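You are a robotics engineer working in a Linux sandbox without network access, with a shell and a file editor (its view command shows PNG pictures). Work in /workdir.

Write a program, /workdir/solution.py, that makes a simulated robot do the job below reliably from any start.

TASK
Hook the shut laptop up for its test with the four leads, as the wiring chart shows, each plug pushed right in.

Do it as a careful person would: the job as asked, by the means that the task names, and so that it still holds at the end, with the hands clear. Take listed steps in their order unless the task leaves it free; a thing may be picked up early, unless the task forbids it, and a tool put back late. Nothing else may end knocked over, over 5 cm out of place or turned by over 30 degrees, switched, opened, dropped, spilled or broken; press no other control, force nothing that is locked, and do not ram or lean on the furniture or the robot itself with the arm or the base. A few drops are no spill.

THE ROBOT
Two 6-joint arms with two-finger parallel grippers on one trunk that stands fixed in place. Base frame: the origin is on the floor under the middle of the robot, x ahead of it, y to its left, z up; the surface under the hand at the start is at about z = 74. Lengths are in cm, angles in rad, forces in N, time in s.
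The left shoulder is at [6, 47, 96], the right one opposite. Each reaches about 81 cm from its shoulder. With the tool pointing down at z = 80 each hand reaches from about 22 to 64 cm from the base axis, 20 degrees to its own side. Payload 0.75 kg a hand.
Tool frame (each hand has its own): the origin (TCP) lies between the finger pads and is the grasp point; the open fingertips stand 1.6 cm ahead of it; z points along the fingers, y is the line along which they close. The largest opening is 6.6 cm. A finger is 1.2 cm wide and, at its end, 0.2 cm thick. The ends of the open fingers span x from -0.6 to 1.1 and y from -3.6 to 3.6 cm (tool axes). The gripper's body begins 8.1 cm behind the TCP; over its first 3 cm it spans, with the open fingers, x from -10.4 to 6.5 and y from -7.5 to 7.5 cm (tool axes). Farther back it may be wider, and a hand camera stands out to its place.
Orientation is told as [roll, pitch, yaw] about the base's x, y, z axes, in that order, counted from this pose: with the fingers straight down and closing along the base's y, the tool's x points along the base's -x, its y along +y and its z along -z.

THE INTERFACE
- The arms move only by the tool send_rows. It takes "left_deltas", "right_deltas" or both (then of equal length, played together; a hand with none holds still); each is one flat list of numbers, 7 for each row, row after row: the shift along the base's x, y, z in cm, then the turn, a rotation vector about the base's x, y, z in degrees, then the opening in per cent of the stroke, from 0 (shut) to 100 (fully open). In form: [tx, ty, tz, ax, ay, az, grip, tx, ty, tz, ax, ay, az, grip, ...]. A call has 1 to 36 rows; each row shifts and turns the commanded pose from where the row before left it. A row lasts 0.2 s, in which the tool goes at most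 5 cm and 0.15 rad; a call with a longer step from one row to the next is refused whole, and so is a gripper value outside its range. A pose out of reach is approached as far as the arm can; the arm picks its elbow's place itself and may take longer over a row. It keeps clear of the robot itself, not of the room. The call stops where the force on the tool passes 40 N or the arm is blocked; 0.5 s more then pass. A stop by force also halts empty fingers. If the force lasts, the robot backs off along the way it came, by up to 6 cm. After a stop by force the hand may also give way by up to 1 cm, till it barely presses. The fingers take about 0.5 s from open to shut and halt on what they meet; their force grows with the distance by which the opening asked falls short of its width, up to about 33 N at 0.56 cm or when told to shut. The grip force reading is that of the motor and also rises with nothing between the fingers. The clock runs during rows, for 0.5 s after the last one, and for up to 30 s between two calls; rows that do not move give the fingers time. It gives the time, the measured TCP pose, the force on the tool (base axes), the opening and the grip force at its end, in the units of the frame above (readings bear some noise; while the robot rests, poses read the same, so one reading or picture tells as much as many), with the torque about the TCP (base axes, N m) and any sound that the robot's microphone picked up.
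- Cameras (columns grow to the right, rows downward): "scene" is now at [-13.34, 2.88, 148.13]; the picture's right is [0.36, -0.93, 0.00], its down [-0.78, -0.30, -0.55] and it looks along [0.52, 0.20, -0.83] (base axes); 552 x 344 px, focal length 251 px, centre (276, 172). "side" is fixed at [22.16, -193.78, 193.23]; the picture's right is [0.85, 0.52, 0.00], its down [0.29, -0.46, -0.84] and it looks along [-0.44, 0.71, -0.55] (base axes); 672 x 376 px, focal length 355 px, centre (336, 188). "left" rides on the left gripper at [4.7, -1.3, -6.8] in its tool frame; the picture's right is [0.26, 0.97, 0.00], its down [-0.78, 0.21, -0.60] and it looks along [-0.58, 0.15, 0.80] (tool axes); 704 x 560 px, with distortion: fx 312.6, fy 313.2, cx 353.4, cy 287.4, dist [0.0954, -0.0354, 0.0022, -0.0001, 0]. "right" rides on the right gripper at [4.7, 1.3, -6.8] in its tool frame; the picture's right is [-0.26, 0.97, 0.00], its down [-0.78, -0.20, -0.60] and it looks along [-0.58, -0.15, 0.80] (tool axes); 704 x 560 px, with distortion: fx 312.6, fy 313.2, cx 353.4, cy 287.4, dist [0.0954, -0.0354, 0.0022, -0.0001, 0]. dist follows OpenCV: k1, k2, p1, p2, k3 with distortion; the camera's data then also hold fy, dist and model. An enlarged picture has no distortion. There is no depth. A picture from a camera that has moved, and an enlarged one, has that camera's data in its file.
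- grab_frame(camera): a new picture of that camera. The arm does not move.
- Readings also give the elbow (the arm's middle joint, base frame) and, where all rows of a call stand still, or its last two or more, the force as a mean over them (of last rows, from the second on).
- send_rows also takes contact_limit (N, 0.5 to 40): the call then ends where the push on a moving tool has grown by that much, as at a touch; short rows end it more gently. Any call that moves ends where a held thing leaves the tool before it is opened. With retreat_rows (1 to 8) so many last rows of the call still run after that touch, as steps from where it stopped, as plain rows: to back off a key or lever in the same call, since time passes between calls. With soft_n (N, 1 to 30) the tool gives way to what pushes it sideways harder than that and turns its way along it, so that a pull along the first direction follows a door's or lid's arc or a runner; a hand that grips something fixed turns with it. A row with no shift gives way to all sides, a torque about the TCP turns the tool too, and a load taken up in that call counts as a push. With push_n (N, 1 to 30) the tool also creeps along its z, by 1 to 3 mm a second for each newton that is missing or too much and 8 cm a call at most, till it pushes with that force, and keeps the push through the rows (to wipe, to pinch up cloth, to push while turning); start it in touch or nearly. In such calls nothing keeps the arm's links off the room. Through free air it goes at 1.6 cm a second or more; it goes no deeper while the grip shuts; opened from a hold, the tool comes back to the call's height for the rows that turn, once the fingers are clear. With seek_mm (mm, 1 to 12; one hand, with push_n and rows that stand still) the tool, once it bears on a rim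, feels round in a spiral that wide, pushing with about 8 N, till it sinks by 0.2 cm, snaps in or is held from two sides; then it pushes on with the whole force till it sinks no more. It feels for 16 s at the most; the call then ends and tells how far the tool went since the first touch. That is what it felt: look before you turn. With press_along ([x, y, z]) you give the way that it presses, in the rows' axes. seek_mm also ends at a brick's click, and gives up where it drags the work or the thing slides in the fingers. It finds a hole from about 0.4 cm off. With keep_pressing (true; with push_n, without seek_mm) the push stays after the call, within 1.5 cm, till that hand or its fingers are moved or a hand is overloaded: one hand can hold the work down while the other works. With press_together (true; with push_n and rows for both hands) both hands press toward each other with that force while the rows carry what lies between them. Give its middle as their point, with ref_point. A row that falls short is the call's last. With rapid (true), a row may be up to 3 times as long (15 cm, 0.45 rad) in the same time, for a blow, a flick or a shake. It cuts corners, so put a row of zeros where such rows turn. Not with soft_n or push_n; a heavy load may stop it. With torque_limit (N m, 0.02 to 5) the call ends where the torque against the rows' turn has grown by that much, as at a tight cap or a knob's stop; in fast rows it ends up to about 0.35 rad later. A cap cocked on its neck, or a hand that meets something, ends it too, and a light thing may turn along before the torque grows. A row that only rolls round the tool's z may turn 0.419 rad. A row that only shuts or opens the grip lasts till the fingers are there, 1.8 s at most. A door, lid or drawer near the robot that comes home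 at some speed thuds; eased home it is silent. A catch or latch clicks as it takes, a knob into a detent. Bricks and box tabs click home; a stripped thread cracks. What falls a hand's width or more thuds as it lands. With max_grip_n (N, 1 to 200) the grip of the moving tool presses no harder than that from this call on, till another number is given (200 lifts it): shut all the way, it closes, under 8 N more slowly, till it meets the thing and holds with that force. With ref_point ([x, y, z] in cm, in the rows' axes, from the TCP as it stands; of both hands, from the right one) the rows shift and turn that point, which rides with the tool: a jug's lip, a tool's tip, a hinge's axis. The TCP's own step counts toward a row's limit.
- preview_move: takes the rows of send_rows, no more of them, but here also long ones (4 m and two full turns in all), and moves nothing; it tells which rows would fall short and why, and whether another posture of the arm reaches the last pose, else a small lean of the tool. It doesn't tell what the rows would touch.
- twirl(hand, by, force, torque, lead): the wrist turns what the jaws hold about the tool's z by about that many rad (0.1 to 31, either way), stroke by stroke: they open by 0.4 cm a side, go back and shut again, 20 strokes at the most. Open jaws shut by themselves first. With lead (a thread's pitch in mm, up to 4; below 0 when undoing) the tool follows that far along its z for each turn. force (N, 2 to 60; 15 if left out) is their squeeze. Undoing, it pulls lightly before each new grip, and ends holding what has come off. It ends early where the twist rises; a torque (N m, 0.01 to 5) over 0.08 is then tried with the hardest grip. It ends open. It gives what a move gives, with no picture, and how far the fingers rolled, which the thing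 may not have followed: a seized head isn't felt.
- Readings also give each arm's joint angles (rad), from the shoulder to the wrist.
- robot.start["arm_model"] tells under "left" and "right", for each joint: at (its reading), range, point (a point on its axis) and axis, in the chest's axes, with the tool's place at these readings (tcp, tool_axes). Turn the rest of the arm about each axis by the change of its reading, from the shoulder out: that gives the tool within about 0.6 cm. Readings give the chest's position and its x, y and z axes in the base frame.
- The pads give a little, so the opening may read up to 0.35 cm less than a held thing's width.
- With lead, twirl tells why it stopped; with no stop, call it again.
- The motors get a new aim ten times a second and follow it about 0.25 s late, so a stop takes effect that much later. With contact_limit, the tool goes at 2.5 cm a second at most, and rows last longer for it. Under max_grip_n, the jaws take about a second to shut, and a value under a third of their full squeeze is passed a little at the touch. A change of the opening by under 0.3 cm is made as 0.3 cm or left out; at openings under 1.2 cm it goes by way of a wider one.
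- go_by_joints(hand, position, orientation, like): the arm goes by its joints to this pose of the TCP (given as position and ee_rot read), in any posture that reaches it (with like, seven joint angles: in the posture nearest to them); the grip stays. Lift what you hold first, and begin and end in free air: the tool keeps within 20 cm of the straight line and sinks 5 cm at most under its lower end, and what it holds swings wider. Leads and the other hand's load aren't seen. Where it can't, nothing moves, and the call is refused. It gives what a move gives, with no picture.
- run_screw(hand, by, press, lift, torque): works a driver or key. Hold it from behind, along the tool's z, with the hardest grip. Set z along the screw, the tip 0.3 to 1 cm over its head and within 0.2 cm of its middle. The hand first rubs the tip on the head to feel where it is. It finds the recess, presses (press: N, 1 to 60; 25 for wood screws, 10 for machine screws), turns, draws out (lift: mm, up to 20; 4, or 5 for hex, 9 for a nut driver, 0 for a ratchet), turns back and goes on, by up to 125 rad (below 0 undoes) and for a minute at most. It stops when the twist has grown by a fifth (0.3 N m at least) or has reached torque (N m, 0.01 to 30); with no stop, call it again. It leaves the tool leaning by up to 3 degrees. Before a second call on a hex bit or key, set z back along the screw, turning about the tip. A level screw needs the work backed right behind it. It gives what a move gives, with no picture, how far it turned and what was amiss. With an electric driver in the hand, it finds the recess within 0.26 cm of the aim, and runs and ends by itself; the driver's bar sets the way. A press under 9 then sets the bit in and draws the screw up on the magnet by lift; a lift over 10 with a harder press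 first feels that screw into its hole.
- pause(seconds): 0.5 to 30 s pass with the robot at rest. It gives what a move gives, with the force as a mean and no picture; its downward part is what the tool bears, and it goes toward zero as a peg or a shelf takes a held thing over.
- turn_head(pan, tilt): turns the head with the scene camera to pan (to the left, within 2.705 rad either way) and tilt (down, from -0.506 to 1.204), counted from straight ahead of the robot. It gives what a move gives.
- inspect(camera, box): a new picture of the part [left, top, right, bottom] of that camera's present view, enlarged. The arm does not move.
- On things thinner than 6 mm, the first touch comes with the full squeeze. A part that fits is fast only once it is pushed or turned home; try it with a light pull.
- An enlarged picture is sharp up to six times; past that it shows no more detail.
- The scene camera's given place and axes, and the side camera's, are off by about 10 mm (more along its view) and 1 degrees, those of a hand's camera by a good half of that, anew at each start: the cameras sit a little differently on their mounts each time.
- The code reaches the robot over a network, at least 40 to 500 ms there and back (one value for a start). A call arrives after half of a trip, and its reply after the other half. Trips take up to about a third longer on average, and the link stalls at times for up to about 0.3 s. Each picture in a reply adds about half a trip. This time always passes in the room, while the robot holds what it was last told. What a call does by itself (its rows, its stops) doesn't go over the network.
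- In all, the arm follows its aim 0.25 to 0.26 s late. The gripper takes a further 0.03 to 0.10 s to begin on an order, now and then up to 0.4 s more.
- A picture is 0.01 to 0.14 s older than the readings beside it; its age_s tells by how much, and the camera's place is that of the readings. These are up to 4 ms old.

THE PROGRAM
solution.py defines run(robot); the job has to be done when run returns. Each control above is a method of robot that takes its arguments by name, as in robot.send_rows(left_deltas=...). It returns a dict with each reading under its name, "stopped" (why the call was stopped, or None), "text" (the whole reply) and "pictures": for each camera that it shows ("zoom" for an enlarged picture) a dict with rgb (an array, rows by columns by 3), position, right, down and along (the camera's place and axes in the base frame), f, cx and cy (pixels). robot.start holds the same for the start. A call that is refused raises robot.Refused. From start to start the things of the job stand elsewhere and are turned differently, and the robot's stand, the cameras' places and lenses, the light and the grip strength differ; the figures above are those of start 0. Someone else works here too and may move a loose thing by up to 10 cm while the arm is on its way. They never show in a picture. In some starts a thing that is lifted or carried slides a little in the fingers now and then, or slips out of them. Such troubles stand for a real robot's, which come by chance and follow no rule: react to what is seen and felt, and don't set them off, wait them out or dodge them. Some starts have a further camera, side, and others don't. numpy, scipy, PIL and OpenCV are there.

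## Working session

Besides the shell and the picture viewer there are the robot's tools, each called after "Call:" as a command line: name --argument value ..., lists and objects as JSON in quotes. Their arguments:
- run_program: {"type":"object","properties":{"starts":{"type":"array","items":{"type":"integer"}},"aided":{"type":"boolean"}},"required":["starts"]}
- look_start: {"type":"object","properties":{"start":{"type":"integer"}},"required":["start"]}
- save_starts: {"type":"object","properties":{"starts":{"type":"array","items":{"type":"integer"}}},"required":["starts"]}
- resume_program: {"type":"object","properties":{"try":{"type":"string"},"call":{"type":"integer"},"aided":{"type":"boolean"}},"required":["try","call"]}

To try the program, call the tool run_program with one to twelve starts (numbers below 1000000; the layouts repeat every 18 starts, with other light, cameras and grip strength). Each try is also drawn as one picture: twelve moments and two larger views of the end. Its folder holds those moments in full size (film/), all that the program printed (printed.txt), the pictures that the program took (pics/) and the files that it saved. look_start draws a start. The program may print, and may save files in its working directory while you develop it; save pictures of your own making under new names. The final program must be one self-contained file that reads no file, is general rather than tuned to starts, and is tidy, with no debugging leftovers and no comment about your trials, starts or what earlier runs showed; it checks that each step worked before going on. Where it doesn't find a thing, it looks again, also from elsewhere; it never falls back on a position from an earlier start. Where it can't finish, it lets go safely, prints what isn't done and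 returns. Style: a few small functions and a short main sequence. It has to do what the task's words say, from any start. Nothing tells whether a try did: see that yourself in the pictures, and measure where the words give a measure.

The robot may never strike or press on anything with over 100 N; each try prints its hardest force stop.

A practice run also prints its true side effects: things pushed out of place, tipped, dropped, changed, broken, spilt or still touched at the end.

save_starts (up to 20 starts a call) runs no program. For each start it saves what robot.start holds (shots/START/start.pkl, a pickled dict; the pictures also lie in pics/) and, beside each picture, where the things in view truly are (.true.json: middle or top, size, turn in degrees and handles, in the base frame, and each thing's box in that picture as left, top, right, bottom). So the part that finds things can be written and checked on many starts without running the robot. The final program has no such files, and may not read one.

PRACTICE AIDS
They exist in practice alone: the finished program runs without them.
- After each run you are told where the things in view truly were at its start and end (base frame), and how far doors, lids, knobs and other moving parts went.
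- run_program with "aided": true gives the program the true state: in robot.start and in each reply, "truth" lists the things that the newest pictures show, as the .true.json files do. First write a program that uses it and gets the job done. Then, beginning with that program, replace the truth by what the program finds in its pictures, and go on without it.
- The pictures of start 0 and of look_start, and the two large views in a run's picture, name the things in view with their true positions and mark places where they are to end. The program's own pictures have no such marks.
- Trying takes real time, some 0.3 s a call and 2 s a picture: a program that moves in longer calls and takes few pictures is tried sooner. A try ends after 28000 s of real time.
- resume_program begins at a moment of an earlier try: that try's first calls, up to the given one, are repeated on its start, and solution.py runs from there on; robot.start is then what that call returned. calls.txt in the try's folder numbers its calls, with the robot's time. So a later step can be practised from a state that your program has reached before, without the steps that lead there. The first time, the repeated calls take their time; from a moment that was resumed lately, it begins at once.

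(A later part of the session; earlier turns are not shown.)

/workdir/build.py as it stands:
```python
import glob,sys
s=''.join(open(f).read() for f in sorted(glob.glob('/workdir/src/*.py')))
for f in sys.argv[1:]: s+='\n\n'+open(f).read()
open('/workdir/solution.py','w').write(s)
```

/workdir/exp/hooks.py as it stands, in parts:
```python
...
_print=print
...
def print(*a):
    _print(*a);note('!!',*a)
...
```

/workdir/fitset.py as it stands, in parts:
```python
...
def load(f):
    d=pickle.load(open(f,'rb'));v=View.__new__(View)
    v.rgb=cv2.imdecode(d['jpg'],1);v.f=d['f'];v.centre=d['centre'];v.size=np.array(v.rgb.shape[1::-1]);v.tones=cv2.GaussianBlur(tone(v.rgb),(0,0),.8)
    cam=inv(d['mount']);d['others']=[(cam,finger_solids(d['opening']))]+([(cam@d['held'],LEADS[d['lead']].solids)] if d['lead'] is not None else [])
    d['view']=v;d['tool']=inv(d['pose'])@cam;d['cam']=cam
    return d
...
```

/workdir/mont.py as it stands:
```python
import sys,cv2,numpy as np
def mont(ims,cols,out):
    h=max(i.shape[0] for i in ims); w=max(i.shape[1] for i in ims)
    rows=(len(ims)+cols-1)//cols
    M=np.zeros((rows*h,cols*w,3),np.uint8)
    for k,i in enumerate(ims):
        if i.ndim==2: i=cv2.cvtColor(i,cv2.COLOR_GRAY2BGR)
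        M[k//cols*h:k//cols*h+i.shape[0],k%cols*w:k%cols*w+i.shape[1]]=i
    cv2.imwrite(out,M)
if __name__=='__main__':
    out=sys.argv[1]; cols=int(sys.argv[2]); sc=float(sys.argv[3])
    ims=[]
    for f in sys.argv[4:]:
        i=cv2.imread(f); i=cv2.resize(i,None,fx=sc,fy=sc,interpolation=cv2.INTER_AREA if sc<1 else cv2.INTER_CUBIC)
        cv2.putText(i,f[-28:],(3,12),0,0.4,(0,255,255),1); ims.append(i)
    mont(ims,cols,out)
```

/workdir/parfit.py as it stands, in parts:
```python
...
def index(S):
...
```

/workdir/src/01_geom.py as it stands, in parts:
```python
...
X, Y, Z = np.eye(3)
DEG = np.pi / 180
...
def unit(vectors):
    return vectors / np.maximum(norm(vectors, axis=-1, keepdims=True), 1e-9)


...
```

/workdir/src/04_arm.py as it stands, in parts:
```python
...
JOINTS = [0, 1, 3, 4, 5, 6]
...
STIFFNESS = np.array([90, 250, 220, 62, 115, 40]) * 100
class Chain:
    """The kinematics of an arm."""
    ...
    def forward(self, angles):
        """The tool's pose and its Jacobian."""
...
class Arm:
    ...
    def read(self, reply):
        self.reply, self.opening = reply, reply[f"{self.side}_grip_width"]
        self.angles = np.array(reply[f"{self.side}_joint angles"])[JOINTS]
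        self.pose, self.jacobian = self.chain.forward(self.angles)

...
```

```bash
cd /workdir && python3 - <<'E'
import json,pickle
t=json.load(open('shots/0/pics/000_scene.true.json'))
for x in t['things']: print({k:v for k,v in x.items() if k!='box'})
s=pickle.load(open('shots/0/start.pkl','rb'));print(s.keys());print(s['arm_model']['right'])
E
ls runs/016_start0/pics | sed -n 1,6p; ls runs/016_start0/pics | grep -n "24[0-9]_"; python3 mont.py c1 3 0.8 runs/016_start0/t127_plug.jpg runs/016_start0/t129_plug.jpg runs/016_start0/t161_plug.jpg runs/016_start0/t167_plug.jpg runs/016_start0/t169_plug.jpg runs/016_start0/t171_plug.jpg
```

```text
{'name': 'black power lead', 'centre': [29.6, 41.2, 75.1], 'corners': [[27.5, 51.5, 75.0], [27.1, 28.6, 75.4], [32.1, 28.6, 75.4], [31.7, 51.5, 75.0]], 'top_z': 75.4}
{'name': 'black power plug', 'centre': [32.1, 26.4, 75.4], 'size': [1.3, 1.2, 4.8], 'yaw': -180.0, 'tilt': 90, 'foot_top_z': [74.8, 76.0]}
{'name': 'black power plug', 'centre': [27.1, 26.4, 75.4], 'size': [1.3, 1.2, 4.8], 'yaw': 180.0, 'tilt': 90, 'foot_top_z': [74.8, 76.0]}
{'name': 'yellow network lead', 'centre': [39.0, 42.9, 75.1], 'corners': [[36.9, 51.5, 75.0], [36.5, 32.1, 75.4], [41.5, 32.1, 75.4], [41.1, 51.5, 75.0]], 'top_z': 75.4}
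{'name': 'yellow network plug', 'centre': [41.5, 29.8, 75.4], 'size': [1.5, 1.3, 5.1], 'yaw': 180.0, 'tilt': 90, 'foot_top_z': [74.8, 76.1]}
{'name': 'yellow network plug', 'centre': [36.5, 29.8, 75.4], 'size': [1.5, 1.3, 5.1], 'yaw': -180.0, 'tilt': 90, 'foot_top_z': [74.8, 76.1]}
{'name': 'blue data lead', 'centre': [39.0, -22.9, 75.0], 'corners': [[36.5, -12.1, 75.3], [36.9, -31.5, 75.0], [41.1, -31.5, 75.0], [41.5, -12.1, 75.3]], 'top_z': 75.3}
{'name': 'blue data plug', 'centre': [41.5, -10.0, 75.3], 'size': [1.7, 1.0, 4.7], 'yaw': 0.0, 'tilt': 90, 'foot_top_z': [74.8, 75.8]}
{'name': 'blue data plug', 'centre': [36.5, -10.0, 75.3], 'size': [1.7, 1.0, 4.7], 'yaw': 0.0, 'tilt': 90, 'foot_top_z': [74.8, 75.8]}
{'name': 'red video lead', 'centre': [29.6, -21.2, 75.0], 'corners': [[27.1, -8.6, 75.3], [27.5, -31.5, 75.0], [31.7, -31.5, 75.0], [32.1, -8.6, 75.3]], 'top_z': 75.3}
{'name': 'red video plug', 'centre': [32.1, -6.5, 75.3], 'size': [2.0, 1.1, 4.7], 'yaw': 0.0, 'tilt': 90, 'foot_top_z': [74.8, 75.9]}
{'name': 'red video plug', 'centre': [27.1, -6.5, 75.3], 'size': [2.0, 1.1, 4.7], 'yaw': 0.0, 'tilt': 90, 'foot_top_z': [74.8, 75.9]}
{'name': 'shut laptop', 'centre': [46.8, 10.0, 78.7], 'size': [28.0, 19.0, 3.0], 'yaw': -90.0, 'tilt': 0, 'foot_top_z': [77.2, 80.2]}
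{'name': 'beige work board', 'centre': [40.8, 10.0, 76.0], 'size': [88.0, 34.0, 4.1], 'yaw': -90.0, 'tilt': 0, 'foot_top_z': [74.0, 78.1]}
{'name': 'network switch', 'centre': [51.6, 32.6, 77.7], 'size': [12.4, 10.0, 5.8], 'yaw': -90.0, 'tilt': 0, 'foot_top_z': [74.8, 80.6]}
{'name': 'drive dock', 'centre': [51.6, -12.6, 80.7], 'size': [11.2, 10.0, 11.8], 'yaw': -90.0, 'tilt': 0, 'foot_top_z': [74.8, 86.6]}
dict_keys(['stopped', 'text', 'time_s', 'left_position', 'left_ee_rot', 'left_ft_force', 'left_torque', 'left_grip_width', 'left_gripper_force', 'left_joint angles', 'left_elbow', 'right_position', 'right_ee_rot', 'right_ft_force', 'right_torque', 'right_grip_width', 'right_gripper_force', 'right_joint angles', 'right_elbow', 'chest position', 'chest axes', 'head pan, tilt', 'pictures', 'arm_model'])
{'at': [1.00269, 0.76079, 0.0, 0.64193, 0.00175, 1.76383, 0.99431], 'range': [[-3.05433, 3.05433], [-1.81514, 1.22173], [0.0, 0.0], [0.03491, 3.10669], [-3.05433, 3.05433], [-1.8326, 2.19911], [-3.05433, 3.05433]], 'point': [[6.0, -47.0, -4.81], [6.0, -47.0, 0.0], [6.0, -47.0, 0.0], [19.45, -25.93, 17.62], [30.06, -9.31, 20.97], [35.37, -1.0, 22.64], [35.21, -1.21, 12.17]], 'axis': [[0.0, 0.0, 1.0], [-0.8429, 0.5381, 0.0], [0.0, 0.0, 0.0], [-0.8429, 0.5381, 0.0], [0.5305, 0.831, 0.1673], [-0.8431, 0.5378, 0.0018], [-0.0149, -0.0201, -0.9997]], 'slides': [False, False, False, False, False, False, False], 'tcp': [35.07, -1.4, 2.67], 'tool_axes': [[-0.9999, -0.0077, 0.0143], [-0.008, 0.9998, -0.0199], [-0.0141, -0.0201, -0.9997]]}
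000_left.json
000_left.png
000_right.json
000_right.png
000_scene.json
000_scene.png
361:1240_zoom.json
362:1240_zoom.png
363:1243_left.json
364:1243_left.png
365:1245_left.json
366:1245_left.png
367:1248_left.json
368:1248_left.png
577:240_zoom.json
578:240_zoom.png
579:242_right.json
580:242_right.png
581:243_zoom.json
582:243_zoom.png
583:245_right.json
584:245_right.png
585:246_zoom.json
586:246_zoom.pngTraceback (most recent call last):
  File "/workdir/mont.py", line 16, in <module>
    mont(ims,cols,out)
    ~~~~^^^^^^^^^^^^^^
  File "/workdir/mont.py", line 9, in mont
    cv2.imwrite(out,M)
    ~~~~~~~~~~~^^^^^^^
cv2.error: OpenCV(4.12.0) /io/opencv/modules/imgcodecs/src/loadsave.cpp:1051: error: (-2:Unspecified error) could not find a writer for the specified extension in function 'imwrite_'
```

```bash
cd /workdir && cat mont.py; python3 mont.py v/c1.png 3 0.8 runs/016_start0/t127_plug.jpg runs/016_start0/t129_plug.jpg runs/016_start0/t161_plug.jpg runs/016_start0/t167_plug.jpg runs/016_start0/t169_plug.jpg runs/016_start0/t171_plug.jpg
```

```text
import sys,cv2,numpy as np
def mont(ims,cols,out):
    h=max(i.shape[0] for i in ims); w=max(i.shape[1] for i in ims)
    rows=(len(ims)+cols-1)//cols
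    M=np.zeros((rows*h,cols*w,3),np.uint8)
    for k,i in enumerate(ims):
        if i.ndim==2: i=cv2.cvtColor(i,cv2.COLOR_GRAY2BGR)
        M[k//cols*h:k//cols*h+i.shape[0],k%cols*w:k%cols*w+i.shape[1]]=i
    cv2.imwrite(out,M)
if __name__=='__main__':
    out=sys.argv[1]; cols=int(sys.argv[2]); sc=float(sys.argv[3])
    ims=[]
    for f in sys.argv[4:]:
        i=cv2.imread(f); i=cv2.resize(i,None,fx=sc,fy=sc,interpolation=cv2.INTER_AREA if sc<1 else cv2.INTER_CUBIC)
        cv2.putText(i,f[-28:],(3,12),0,0.4,(0,255,255),1); ims.append(i)
    mont(ims,cols,out)
```

View /workdir/v/c1.png

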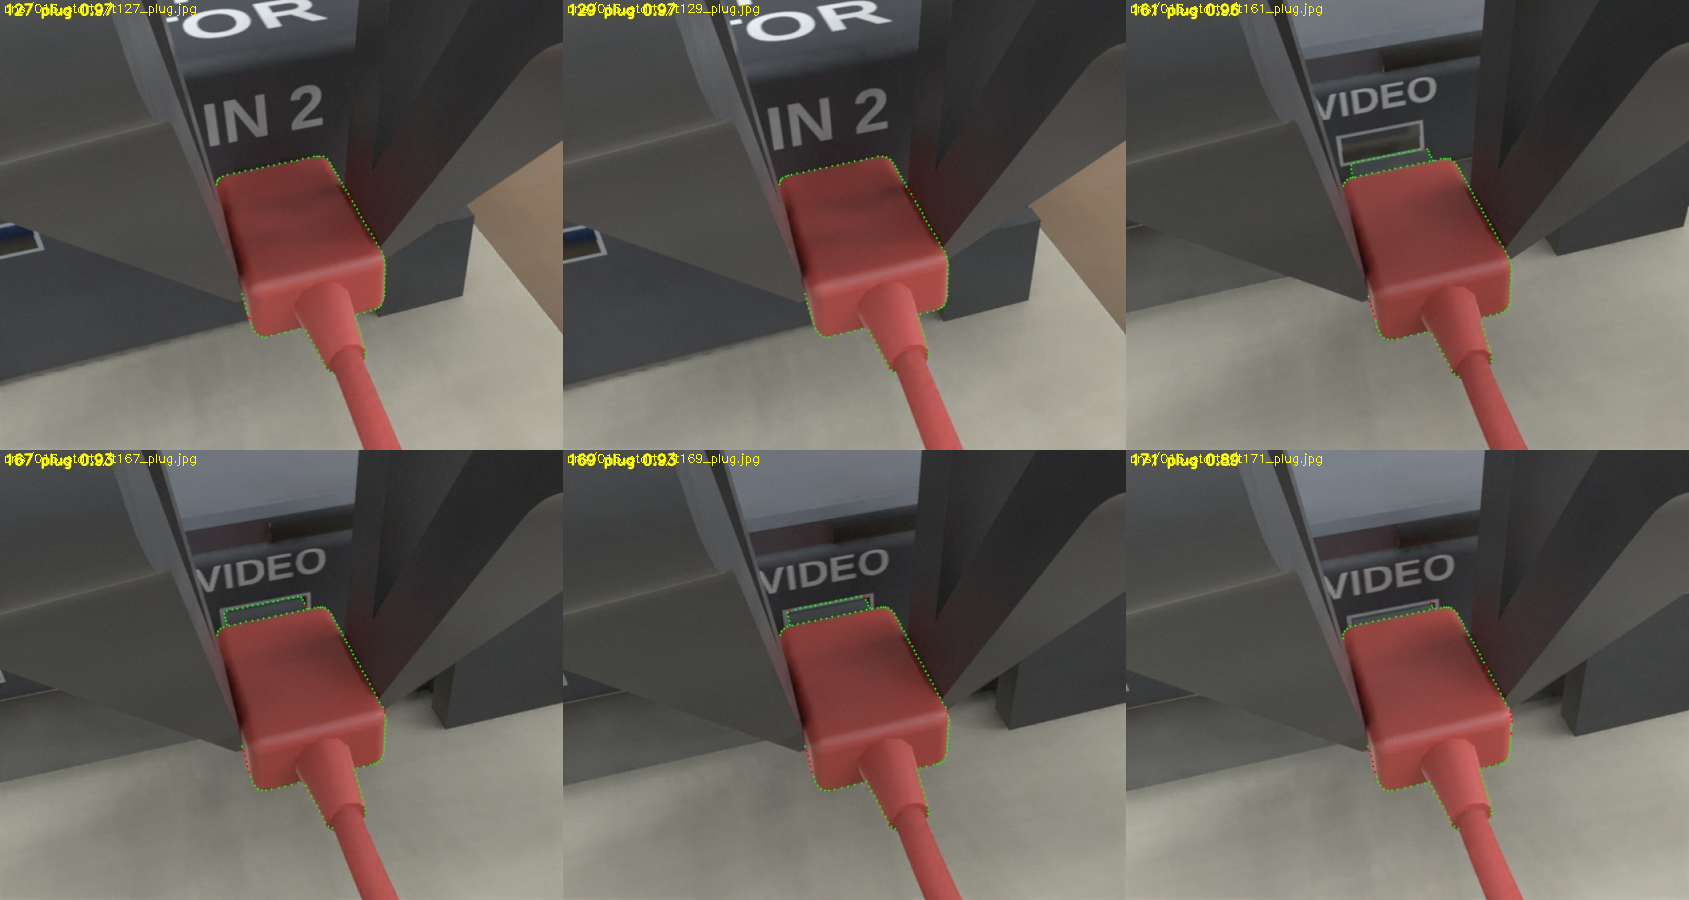

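```bash
cd /workdir && python3 - <<'E'
import pickle
s=pickle.load(open('shots/0/start.pkl','rb'))
open('exp/m0.py','w').write('M0='+repr({'arm_model':s['arm_model'],'chest position':[float(v) for v in s['chest position']]})+'\n')
E
cat > exp/e6.py <<'E'
def run(robot):
    ch=Chain(M0,'right')
    def show(tag,r):
        t=robot.grab_frame(camera='right').get('truth')
        t=t['things'] if isinstance(t,dict) else t
        _print(tag,r['time_s'],r['stopped'],r.get('right_position'),r.get('right_ft_force'),r.get('right_mean force'),r.get('heard'),r['right_joint angles'])
        _print('    ',[(x['name'][:9],x['centre'],x.get('yaw')) for x in t if x['name'] in('red video plug','shut laptop','beige work board')])
    r=robot.pause(seconds=.5);show('start',r)
    q=np.array(r['right_joint angles'])[JOINTS];p,J=ch.forward(q)
    d=J[:3]@(X@J[:3]/STIFFNESS);_print(d);d=unit(d)
    for n in (20,25,30):
        r=robot.send_rows(right_deltas=[0,0,0,0,0,0,0]*10,push_n=n,press_along=d.tolist());show(n,r);_print(r['text'][:400])
E
python3 build.py exp/hooks.py exp/m0.py exp/e6.py
```

```text
(no output)
```

Call:
resume_program --try "016_start0" --call 244 --aided true

```text
start 0: the program ran to its end; ended at 256 s after 8 calls; force stops 0; side effects: sk red lead b is still touched; picture: runs/017_start0/film.png
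truly, at the start (base frame, cm): black power lead middle [29.6, 41.2, 75.1]; black power plug middle [32.1, 26.4, 75.4], turned -180.0 degrees; black power plug middle [27.1, 26.4, 75.4], turned 180.0 degrees; yellow network lead middle [39.0, 42.9, 75.1]; yellow network plug middle [41.5, 29.8, 75.4], turned 180.0 degrees; yellow network plug middle [36.5, 29.8, 75.4], turned -180.0 degrees; blue data lead middle [39.0, -22.9, 75.0]; blue data plug middle [41.5, -10.0, 75.3], turned 0.0 degrees; blue data plug middle [36.5, -10.0, 75.3], turned 0.0 degrees; red video lead middle [29.6, -21.2, 75.0]; red video plug middle [32.1, -6.5, 75.3], turned 0.0 degrees; red video plug middle [27.1, -6.5, 75.3], turned 0.0 degrees; shut laptop middle [46.8, 10.0, 78.7], turned -90.0 degrees; beige work board middle [40.8, 10.0, 76.0], turned -90.0 degrees; network switch middle [51.6, 32.6, 77.7], turned -90.0 degrees; drive dock middle [51.6, -12.6, 80.7], turned -90.0 degrees
truly, at the end (base frame, cm): black power lead middle [29.3, 35.7, 76.1]; black power plug middle [45.3, 44.1, 78.6], turned -90.0 degrees; black power plug middle [36.0, 18.1, 78.1], turned -91.0 degrees; yellow network lead middle [39.0, 42.9, 75.1]; yellow network plug middle [41.5, 29.8, 75.4], turned -180.0 degrees; yellow network plug middle [36.6, 29.8, 75.4], turned -180.0 degrees; blue data lead middle [39.0, -22.9, 75.0]; blue data plug middle [41.6, -9.9, 75.3], turned 0.0 degrees; blue data plug middle [36.6, -10.0, 75.3], turned 0.0 degrees; red video lead middle [31.0, -18.0, 76.6]; red video plug middle [35.5, 1.7, 78.3], turned -86.0 degrees; beige work board middle [40.9, 10.0, 76.0], turned -90.0 degrees; shut laptop middle [46.9, 10.0, 78.7], turned -90.0 degrees; drive dock middle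 [51.7, -12.6, 80.7], turned -90.0 degrees; wiring chart middle [64.0, 10.0, 88.7], turned -90.0 degrees; test monitor middle [51.7, -26.5, 82.1], turned -90.0 degrees
.134, 1.246]
     [('red video', [45.3, -28.9, 78.3], -90.0), ('red video', [35.5, 1.9, 78.1], -90.0), ('beige wor', [40.9, 10.0, 76.0], -90.0), ('shut lapt', [46.9, 10.0, 78.7], -90.0)]
[ 0.32 -0.14  0.05]
20 250.5 stopped in row 9 (right hand): the arm was blocked; the commanded pose is now the measured one [36.1, 0.95, 79.32] [-1.1, -1.6, 0.5] [-23.78, -8.23, 4.44] None [1.093, 0.904, 0.0, 1.049, -0.262, 1.134, 1.239]
     [('red video', [45.3, -28.9, 78.3], -90.0), ('red video', [35.5, 1.9, 78.2], -89.0), ('beige wor', [40.9, 10.0, 76.0], -90.0), ('shut lapt', [46.9, 10.0, 78.7], -90.0)]
time_s: 250.5
left_position: [24.27, 57.83, 104.79]
left_ee_rot: [-0.037, -0.023, -0.017]
left_ft_force: [0.1, -0.1, 0.0]
left_mean force: [-0.05, -0.07, 0.01]
left_torque: [-0.03, 0.02, 0.02]
left_grip_width: 2.28
left_gripper_force: 0.0
left_joint angles: [-0.574, -0.487, 0.0, 2.075, 0.042, 1.553, -0.593]
left_elbow: [-1.3, 42.19, 125.3]
right_position: [36.1, 0.95, 79.32]
right_ee_rot: [-0.04, 
25 253.2 None [36.15, 0.98, 79.42] [-19.9, -11.5, 1.1] [-11.03, -7.13, 0.92] None [1.079, 0.915, 0.0, 1.018, -0.213, 1.164, 1.136]
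     [('red video', [45.3, -28.9, 78.3], -90.0), ('red video', [35.5, 1.7, 78.2], -86.0), ('beige wor', [40.9, 10.0, 76.0], -90.0), ('shut lapt', [46.9, 10.0, 78.7], -90.0)]
time_s: 253.2
left_position: [24.26, 57.84, 104.79]
left_ee_rot: [-0.037, -0.023, -0.017]
left_ft_force: [-0.4, -0.6, 0.3]
left_mean force: [0.03, 0.16, 0.11]
left_torque: [0.01, -0.02, 0.04]
left_grip_width: 2.28
left_gripper_force: 0.1
left_joint angles: [-0.574, -0.487, 0.0, 2.075, 0.042, 1.553, -0.593]
left_elbow: [-1.4, 42.19, 125.3]
right_position: [36.15, 0.98, 79.42]
right_ee_rot: [-0.051,
30 255.4 stopped in row 8 (right hand): the arm was blocked; the commanded pose is now the measured one [36.21, 0.91, 79.52] [0.4, -2.9, 2.0] [-25.87, -14.81, 3.04] None [1.068, 0.929, 0.0, 0.983, -0.185, 1.203, 1.079]
     [('red video', [45.3, -28.9, 78.3], -90.0), ('red video', [35.5, 1.7, 78.3], -86.0), ('beige wor', [40.9, 10.0, 76.0], -90.0), ('shut lapt', [46.9, 10.0, 78.7], -90.0)]
time_s: 255.4
left_position: [24.27, 57.84, 104.79]
left_ee_rot: [-0.037, -0.023, -0.017]
left_ft_force: [0.0, 0.0, 0.5]
left_mean force: [-0.05, 0.16, 0.12]
left_torque: [-0.01, 0.01, 0.02]
left_grip_width: 2.28
left_gripper_force: 0.0
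left_joint angles: [-0.574, -0.487, 0.0, 2.075, 0.042, 1.553, -0.593]
left_elbow: [-1.28, 42.18, 125.32]
right_position: [36.21, 0.91, 79.52]
right_ee_rot: [-0.063
```

```bash
cd /workdir && python3 - <<'E'
import cv2,numpy as np
from mont import mont
ims=[]
for f in ['016_start0/t115_plug','016_start0/t155_plug','016_start0/t157_plug','016_start11/t131_plug','016_start11/t187_plug','016_start11/t189_plug']:
    i=cv2.imread('runs/'+f+'.jpg')
    if i is None: print(f);continue
    i=cv2.resize(i[60:280,220:460],None,fx=2.5,fy=2.5,interpolation=cv2.INTER_CUBIC);i=(255*(i/255.)**.7).astype(np.uint8);cv2.putText(i,f,(3,15),0,.5,(0,255,255));ims.append(i)
mont(ims,3,'v/c1.png')
E
cat runs/017_start0/printed.txt | head -3
```

```text
start 248.1 None [36.12, 1.09, 79.29] [-24.0, -8.7, 4.1] [-23.97, -8.46, 3.62] None [1.094, 0.908, 0.0, 1.042, -0.262, 1.134, 1.246]
     [('red video', [45.3, -28.9, 78.3], -90.0), ('red video', [35.5, 1.9, 78.1], -90.0), ('beige wor', [40.9, 10.0, 76.0], -90.0), ('shut lapt', [46.9, 10.0, 78.7], -90.0)]
[ 0.32 -0.14  0.05]
```

View /workdir/v/c1.png

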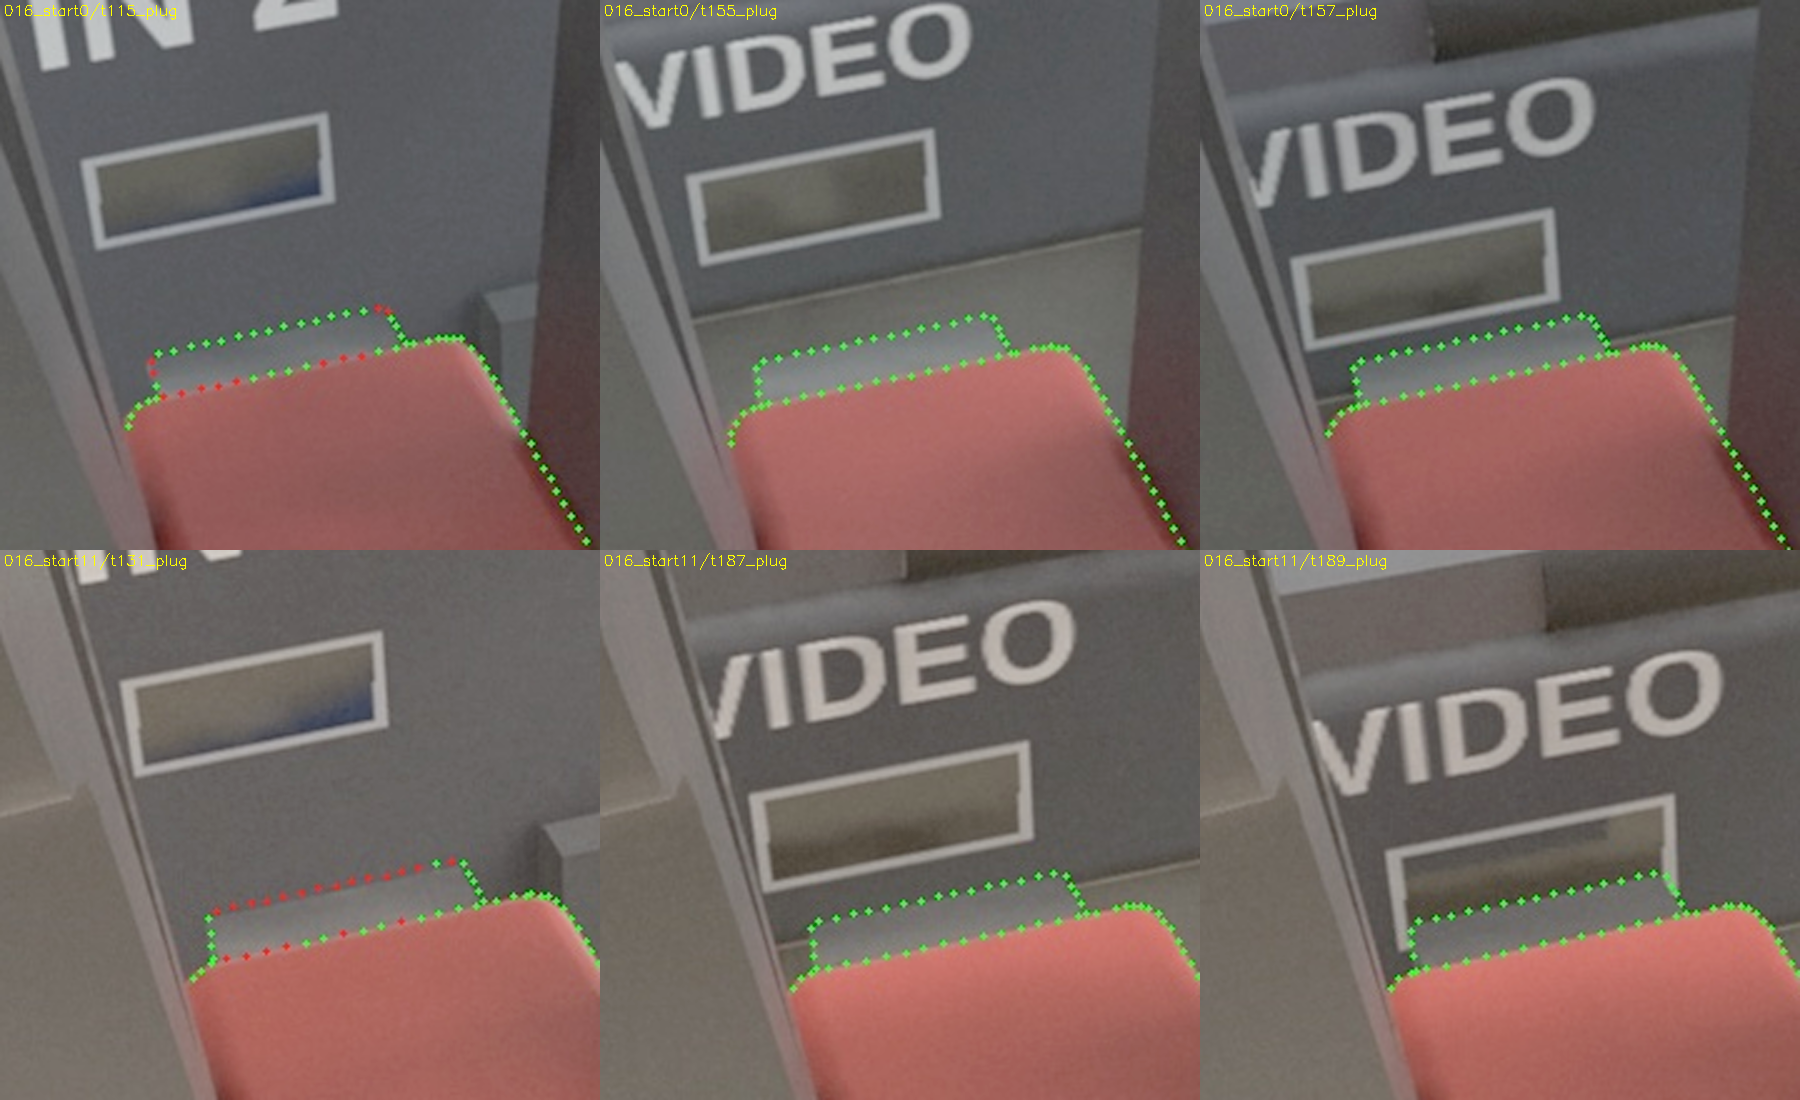

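```bash
cd /workdir && cat > exp/e6.py <<'E'
def run(robot):
    ch=Chain(M0,'right')
    def show(tag,r):
        t=robot.grab_frame(camera='right').get('truth')
        t=t['things'] if isinstance(t,dict) else t
        _print(tag,r['time_s'],r['stopped'],r.get('right_position'),r.get('right_ft_force'),r.get('heard'),[x['centre'] for x in t if x['name'] in('red video plug',)][1:])
    r=robot.pause(seconds=.5);show('start',r)
    q=np.array(r['right_joint angles'])[JOINTS];p,J=ch.forward(q)
    def row(F,T=(0,0,0)):
        d=J@(np.r_[F,T]@J/STIFFNESS);return [*d[:3],*d[3:]/DEG,0]
    O=[0]*7
    def go(tag,rows,**k):
        r=robot.send_rows(right_deltas=np.ravel(rows).tolist(),**k);show(tag,r)
    for name,F,T in (('roll',(0,0,0),(40,0,0)),('yaw',(0,0,0),(0,0,40)),('z',(0,0,4),(0,0,0))):
        F,T=np.array(F),np.array(T)
        go(name,[row(F,T),O,row(-F,-T),row(-F,-T),O,row(F,T),row(F,T),O,row(-F,-T),row(-F,-T),O,row(F,T)])
    for n,hold in ((10,0),(10,1),(10,2),(16,0),(16,1)):
        go((n,hold),[row(n*X)]+[O]*hold+[row(-n*X)],rapid=True)
E
python3 build.py exp/hooks.py exp/m0.py exp/e6.py
```

```text
(no output)
```

Call:
resume_program --try "016_start0" --call 244 --aided true

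```text
start 0: the program ran to its end; ended at 264 s after 18 calls; force stops 0; side effects: sk red lead b is still touched; picture: runs/018_start0/film.png
truly, at the start (base frame, cm): black power lead middle [29.6, 41.2, 75.1]; black power plug middle [32.1, 26.4, 75.4], turned -180.0 degrees; black power plug middle [27.1, 26.4, 75.4], turned 180.0 degrees; yellow network lead middle [39.0, 42.9, 75.1]; yellow network plug middle [41.5, 29.8, 75.4], turned 180.0 degrees; yellow network plug middle [36.5, 29.8, 75.4], turned -180.0 degrees; blue data lead middle [39.0, -22.9, 75.0]; blue data plug middle [41.5, -10.0, 75.3], turned 0.0 degrees; blue data plug middle [36.5, -10.0, 75.3], turned 0.0 degrees; red video lead middle [29.6, -21.2, 75.0]; red video plug middle [32.1, -6.5, 75.3], turned 0.0 degrees; red video plug middle [27.1, -6.5, 75.3], turned 0.0 degrees; shut laptop middle [46.8, 10.0, 78.7], turned -90.0 degrees; beige work board middle [40.8, 10.0, 76.0], turned -90.0 degrees; network switch middle [51.6, 32.6, 77.7], turned -90.0 degrees; drive dock middle [51.6, -12.6, 80.7], turned -90.0 degrees
truly, at the end (base frame, cm): black power lead middle [29.3, 35.7, 76.1]; black power plug middle [45.3, 44.1, 78.6], turned -90.0 degrees; black power plug middle [36.0, 18.1, 78.1], turned -91.0 degrees; yellow network lead middle [39.0, 42.9, 75.1]; yellow network plug middle [41.6, 29.8, 75.4], turned -180.0 degrees; yellow network plug middle [36.6, 29.8, 75.4], turned -180.0 degrees; blue data lead middle [39.0, -22.9, 75.0]; blue data plug middle [41.6, -9.9, 75.3], turned 0.0 degrees; blue data plug middle [36.6, -10.0, 75.3], turned 0.0 degrees; red video lead middle [31.2, -17.8, 76.4]; red video plug middle [35.6, 1.9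, 78.2], turned -90.0 degrees; beige work board middle [40.9, 10.0, 76.0], turned -90.0 degrees; shut laptop middle [46.9, 10.0, 78.7], turned -90.0 degrees; drive dock middle [51.7, -12.6, 80.7], turned -90.0 degrees; wiring chart middle [64.0, 10.0, 88.7], turned -90.0 degrees; test monitor middle [51.8, -26.5, 82.1], turned -90.0 degrees
start 248.1 None [36.11, 1.1, 79.31] [-23.9, -8.6, 4.5] None []
roll 251.3 None [36.13, 1.1, 79.31] [-21.9, -4.5, 4.7] None []
yaw 254.4 None [36.15, 1.12, 79.31] [-24.0, -7.8, 3.1] None []
z 257.5 None [36.18, 1.1, 79.32] [-22.8, -4.9, 3.5] None []
(10, 0) 258.7 stopped in row 2 (right hand): the arm was blocked; the commanded pose is now the measured one [36.15, 0.99, 79.33] [-1.8, -4.1, 2.0] None []
(10, 1) 260.1 None [36.14, 0.99, 79.34] [-1.3, -3.2, -1.1] None []
(10, 2) 261.6 None [36.14, 0.99, 79.34] [-2.5, -6.5, -2.0] None []
(16, 0) 262.7 None [36.15, 1.0, 79.35] [-2.8, -6.3, 0.6] None []
(16, 1) 264.0 None [36.15, 1.02, 79.34] [-2.6, -5.9, 4.5] None []
```

```bash
cd /workdir && python3 - <<'E'
s=open('exp/e6.py').read()
i=s.index("    for name,F,T")
open('exp/e6h.py','w').write(s[:i].replace("t if x['name'] in('red video plug',)][1:]","t if x['name'] in('red video plug',)]"))
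E
cat exp/e6h.py > exp/e6.py; cat >> exp/e6.py <<'E'
    lever=p[:3,3]-ch.points[0];k=lever[1]/lever[0];_print(lever)
    for i in range(5):
        F=np.array([2,2*k,0]);go(i,[row(F,np.cross((2.4,0,0),F))]+[O]*2)
E
python3 build.py exp/hooks.py exp/m0.py exp/e6.py
```

```text
(no output)
```

Call:
resume_program --try "016_start0" --call 244 --aided true

```text
start 0: the program ran to its end; ended at 255 s after 12 calls; force stops 0; side effects: sk red lead b is still touched; picture: runs/019_start0/film.png
truly, at the start (base frame, cm): black power lead middle [29.6, 41.2, 75.1]; black power plug middle [32.1, 26.4, 75.4], turned -180.0 degrees; black power plug middle [27.1, 26.4, 75.4], turned 180.0 degrees; yellow network lead middle [39.0, 42.9, 75.1]; yellow network plug middle [41.5, 29.8, 75.4], turned 180.0 degrees; yellow network plug middle [36.5, 29.8, 75.4], turned -180.0 degrees; blue data lead middle [39.0, -22.9, 75.0]; blue data plug middle [41.5, -10.0, 75.3], turned 0.0 degrees; blue data plug middle [36.5, -10.0, 75.3], turned 0.0 degrees; red video lead middle [29.6, -21.2, 75.0]; red video plug middle [32.1, -6.5, 75.3], turned 0.0 degrees; red video plug middle [27.1, -6.5, 75.3], turned 0.0 degrees; shut laptop middle [46.8, 10.0, 78.7], turned -90.0 degrees; beige work board middle [40.8, 10.0, 76.0], turned -90.0 degrees; network switch middle [51.6, 32.6, 77.7], turned -90.0 degrees; drive dock middle [51.6, -12.6, 80.7], turned -90.0 degrees
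truly, at the end (base frame, cm): black power lead middle [29.3, 35.7, 76.1]; black power plug middle [45.3, 44.1, 78.6], turned -90.0 degrees; black power plug middle [36.0, 18.2, 78.1], turned -91.0 degrees; yellow network lead middle [39.0, 42.9, 75.1]; yellow network plug middle [41.6, 29.8, 75.4], turned 180.0 degrees; yellow network plug middle [36.6, 29.8, 75.4], turned -180.0 degrees; blue data lead middle [39.0, -22.9, 75.0]; blue data plug middle [41.6, -9.9, 75.3], turned 0.0 degrees; blue data plug middle [36.6, -10.0, 75.3], turned 0.0 degrees; red video lead middle [31.4, -17.8, 76.4]; red video plug middle [36.0, 2.0, 78.1], turned -90.0 degrees; beige work board middle [40.9, 10.0, 76.0], turned -90.0 degrees; shut laptop middle [46.9, 10.1, 78.7], turned -90.0 degrees; drive dock middle [51.7, -12.6, 80.7], turned -90.0 degrees; wiring chart middle [64.0, 10.0, 88.7], turned -90.0 degrees; test monitor middle [51.8, -26.5, 82.1], turned -90.0 degrees
start 248.1 None [36.11, 1.1, 79.31] [-23.9, -8.6, 4.5] None [[35.5, 1.9, 78.1]]
[ 30.13  48.1  -11.9 ]
0 249.4 None [36.12, 1.11, 79.31] [-23.1, -7.3, 4.6] None [[35.5, 1.9, 78.1]]
1 250.8 None [36.13, 1.13, 79.3] [-27.4, -14.6, 3.1] None [[35.5, 1.9, 78.1]]
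2 252.1 None [36.37, 1.2, 79.3] [-18.2, -4.4, -1.3] None [[36.0, 2.0, 78.1]]
3 253.4 None [36.6, 1.22, 79.27] [-25.4, -16.6, 0.9] None [[36.0, 2.0, 78.1]]
4 254.7 None [36.6, 1.23, 79.26] [-28.5, -17.0, 1.4] None [[36.0, 2.0, 78.1]]
```

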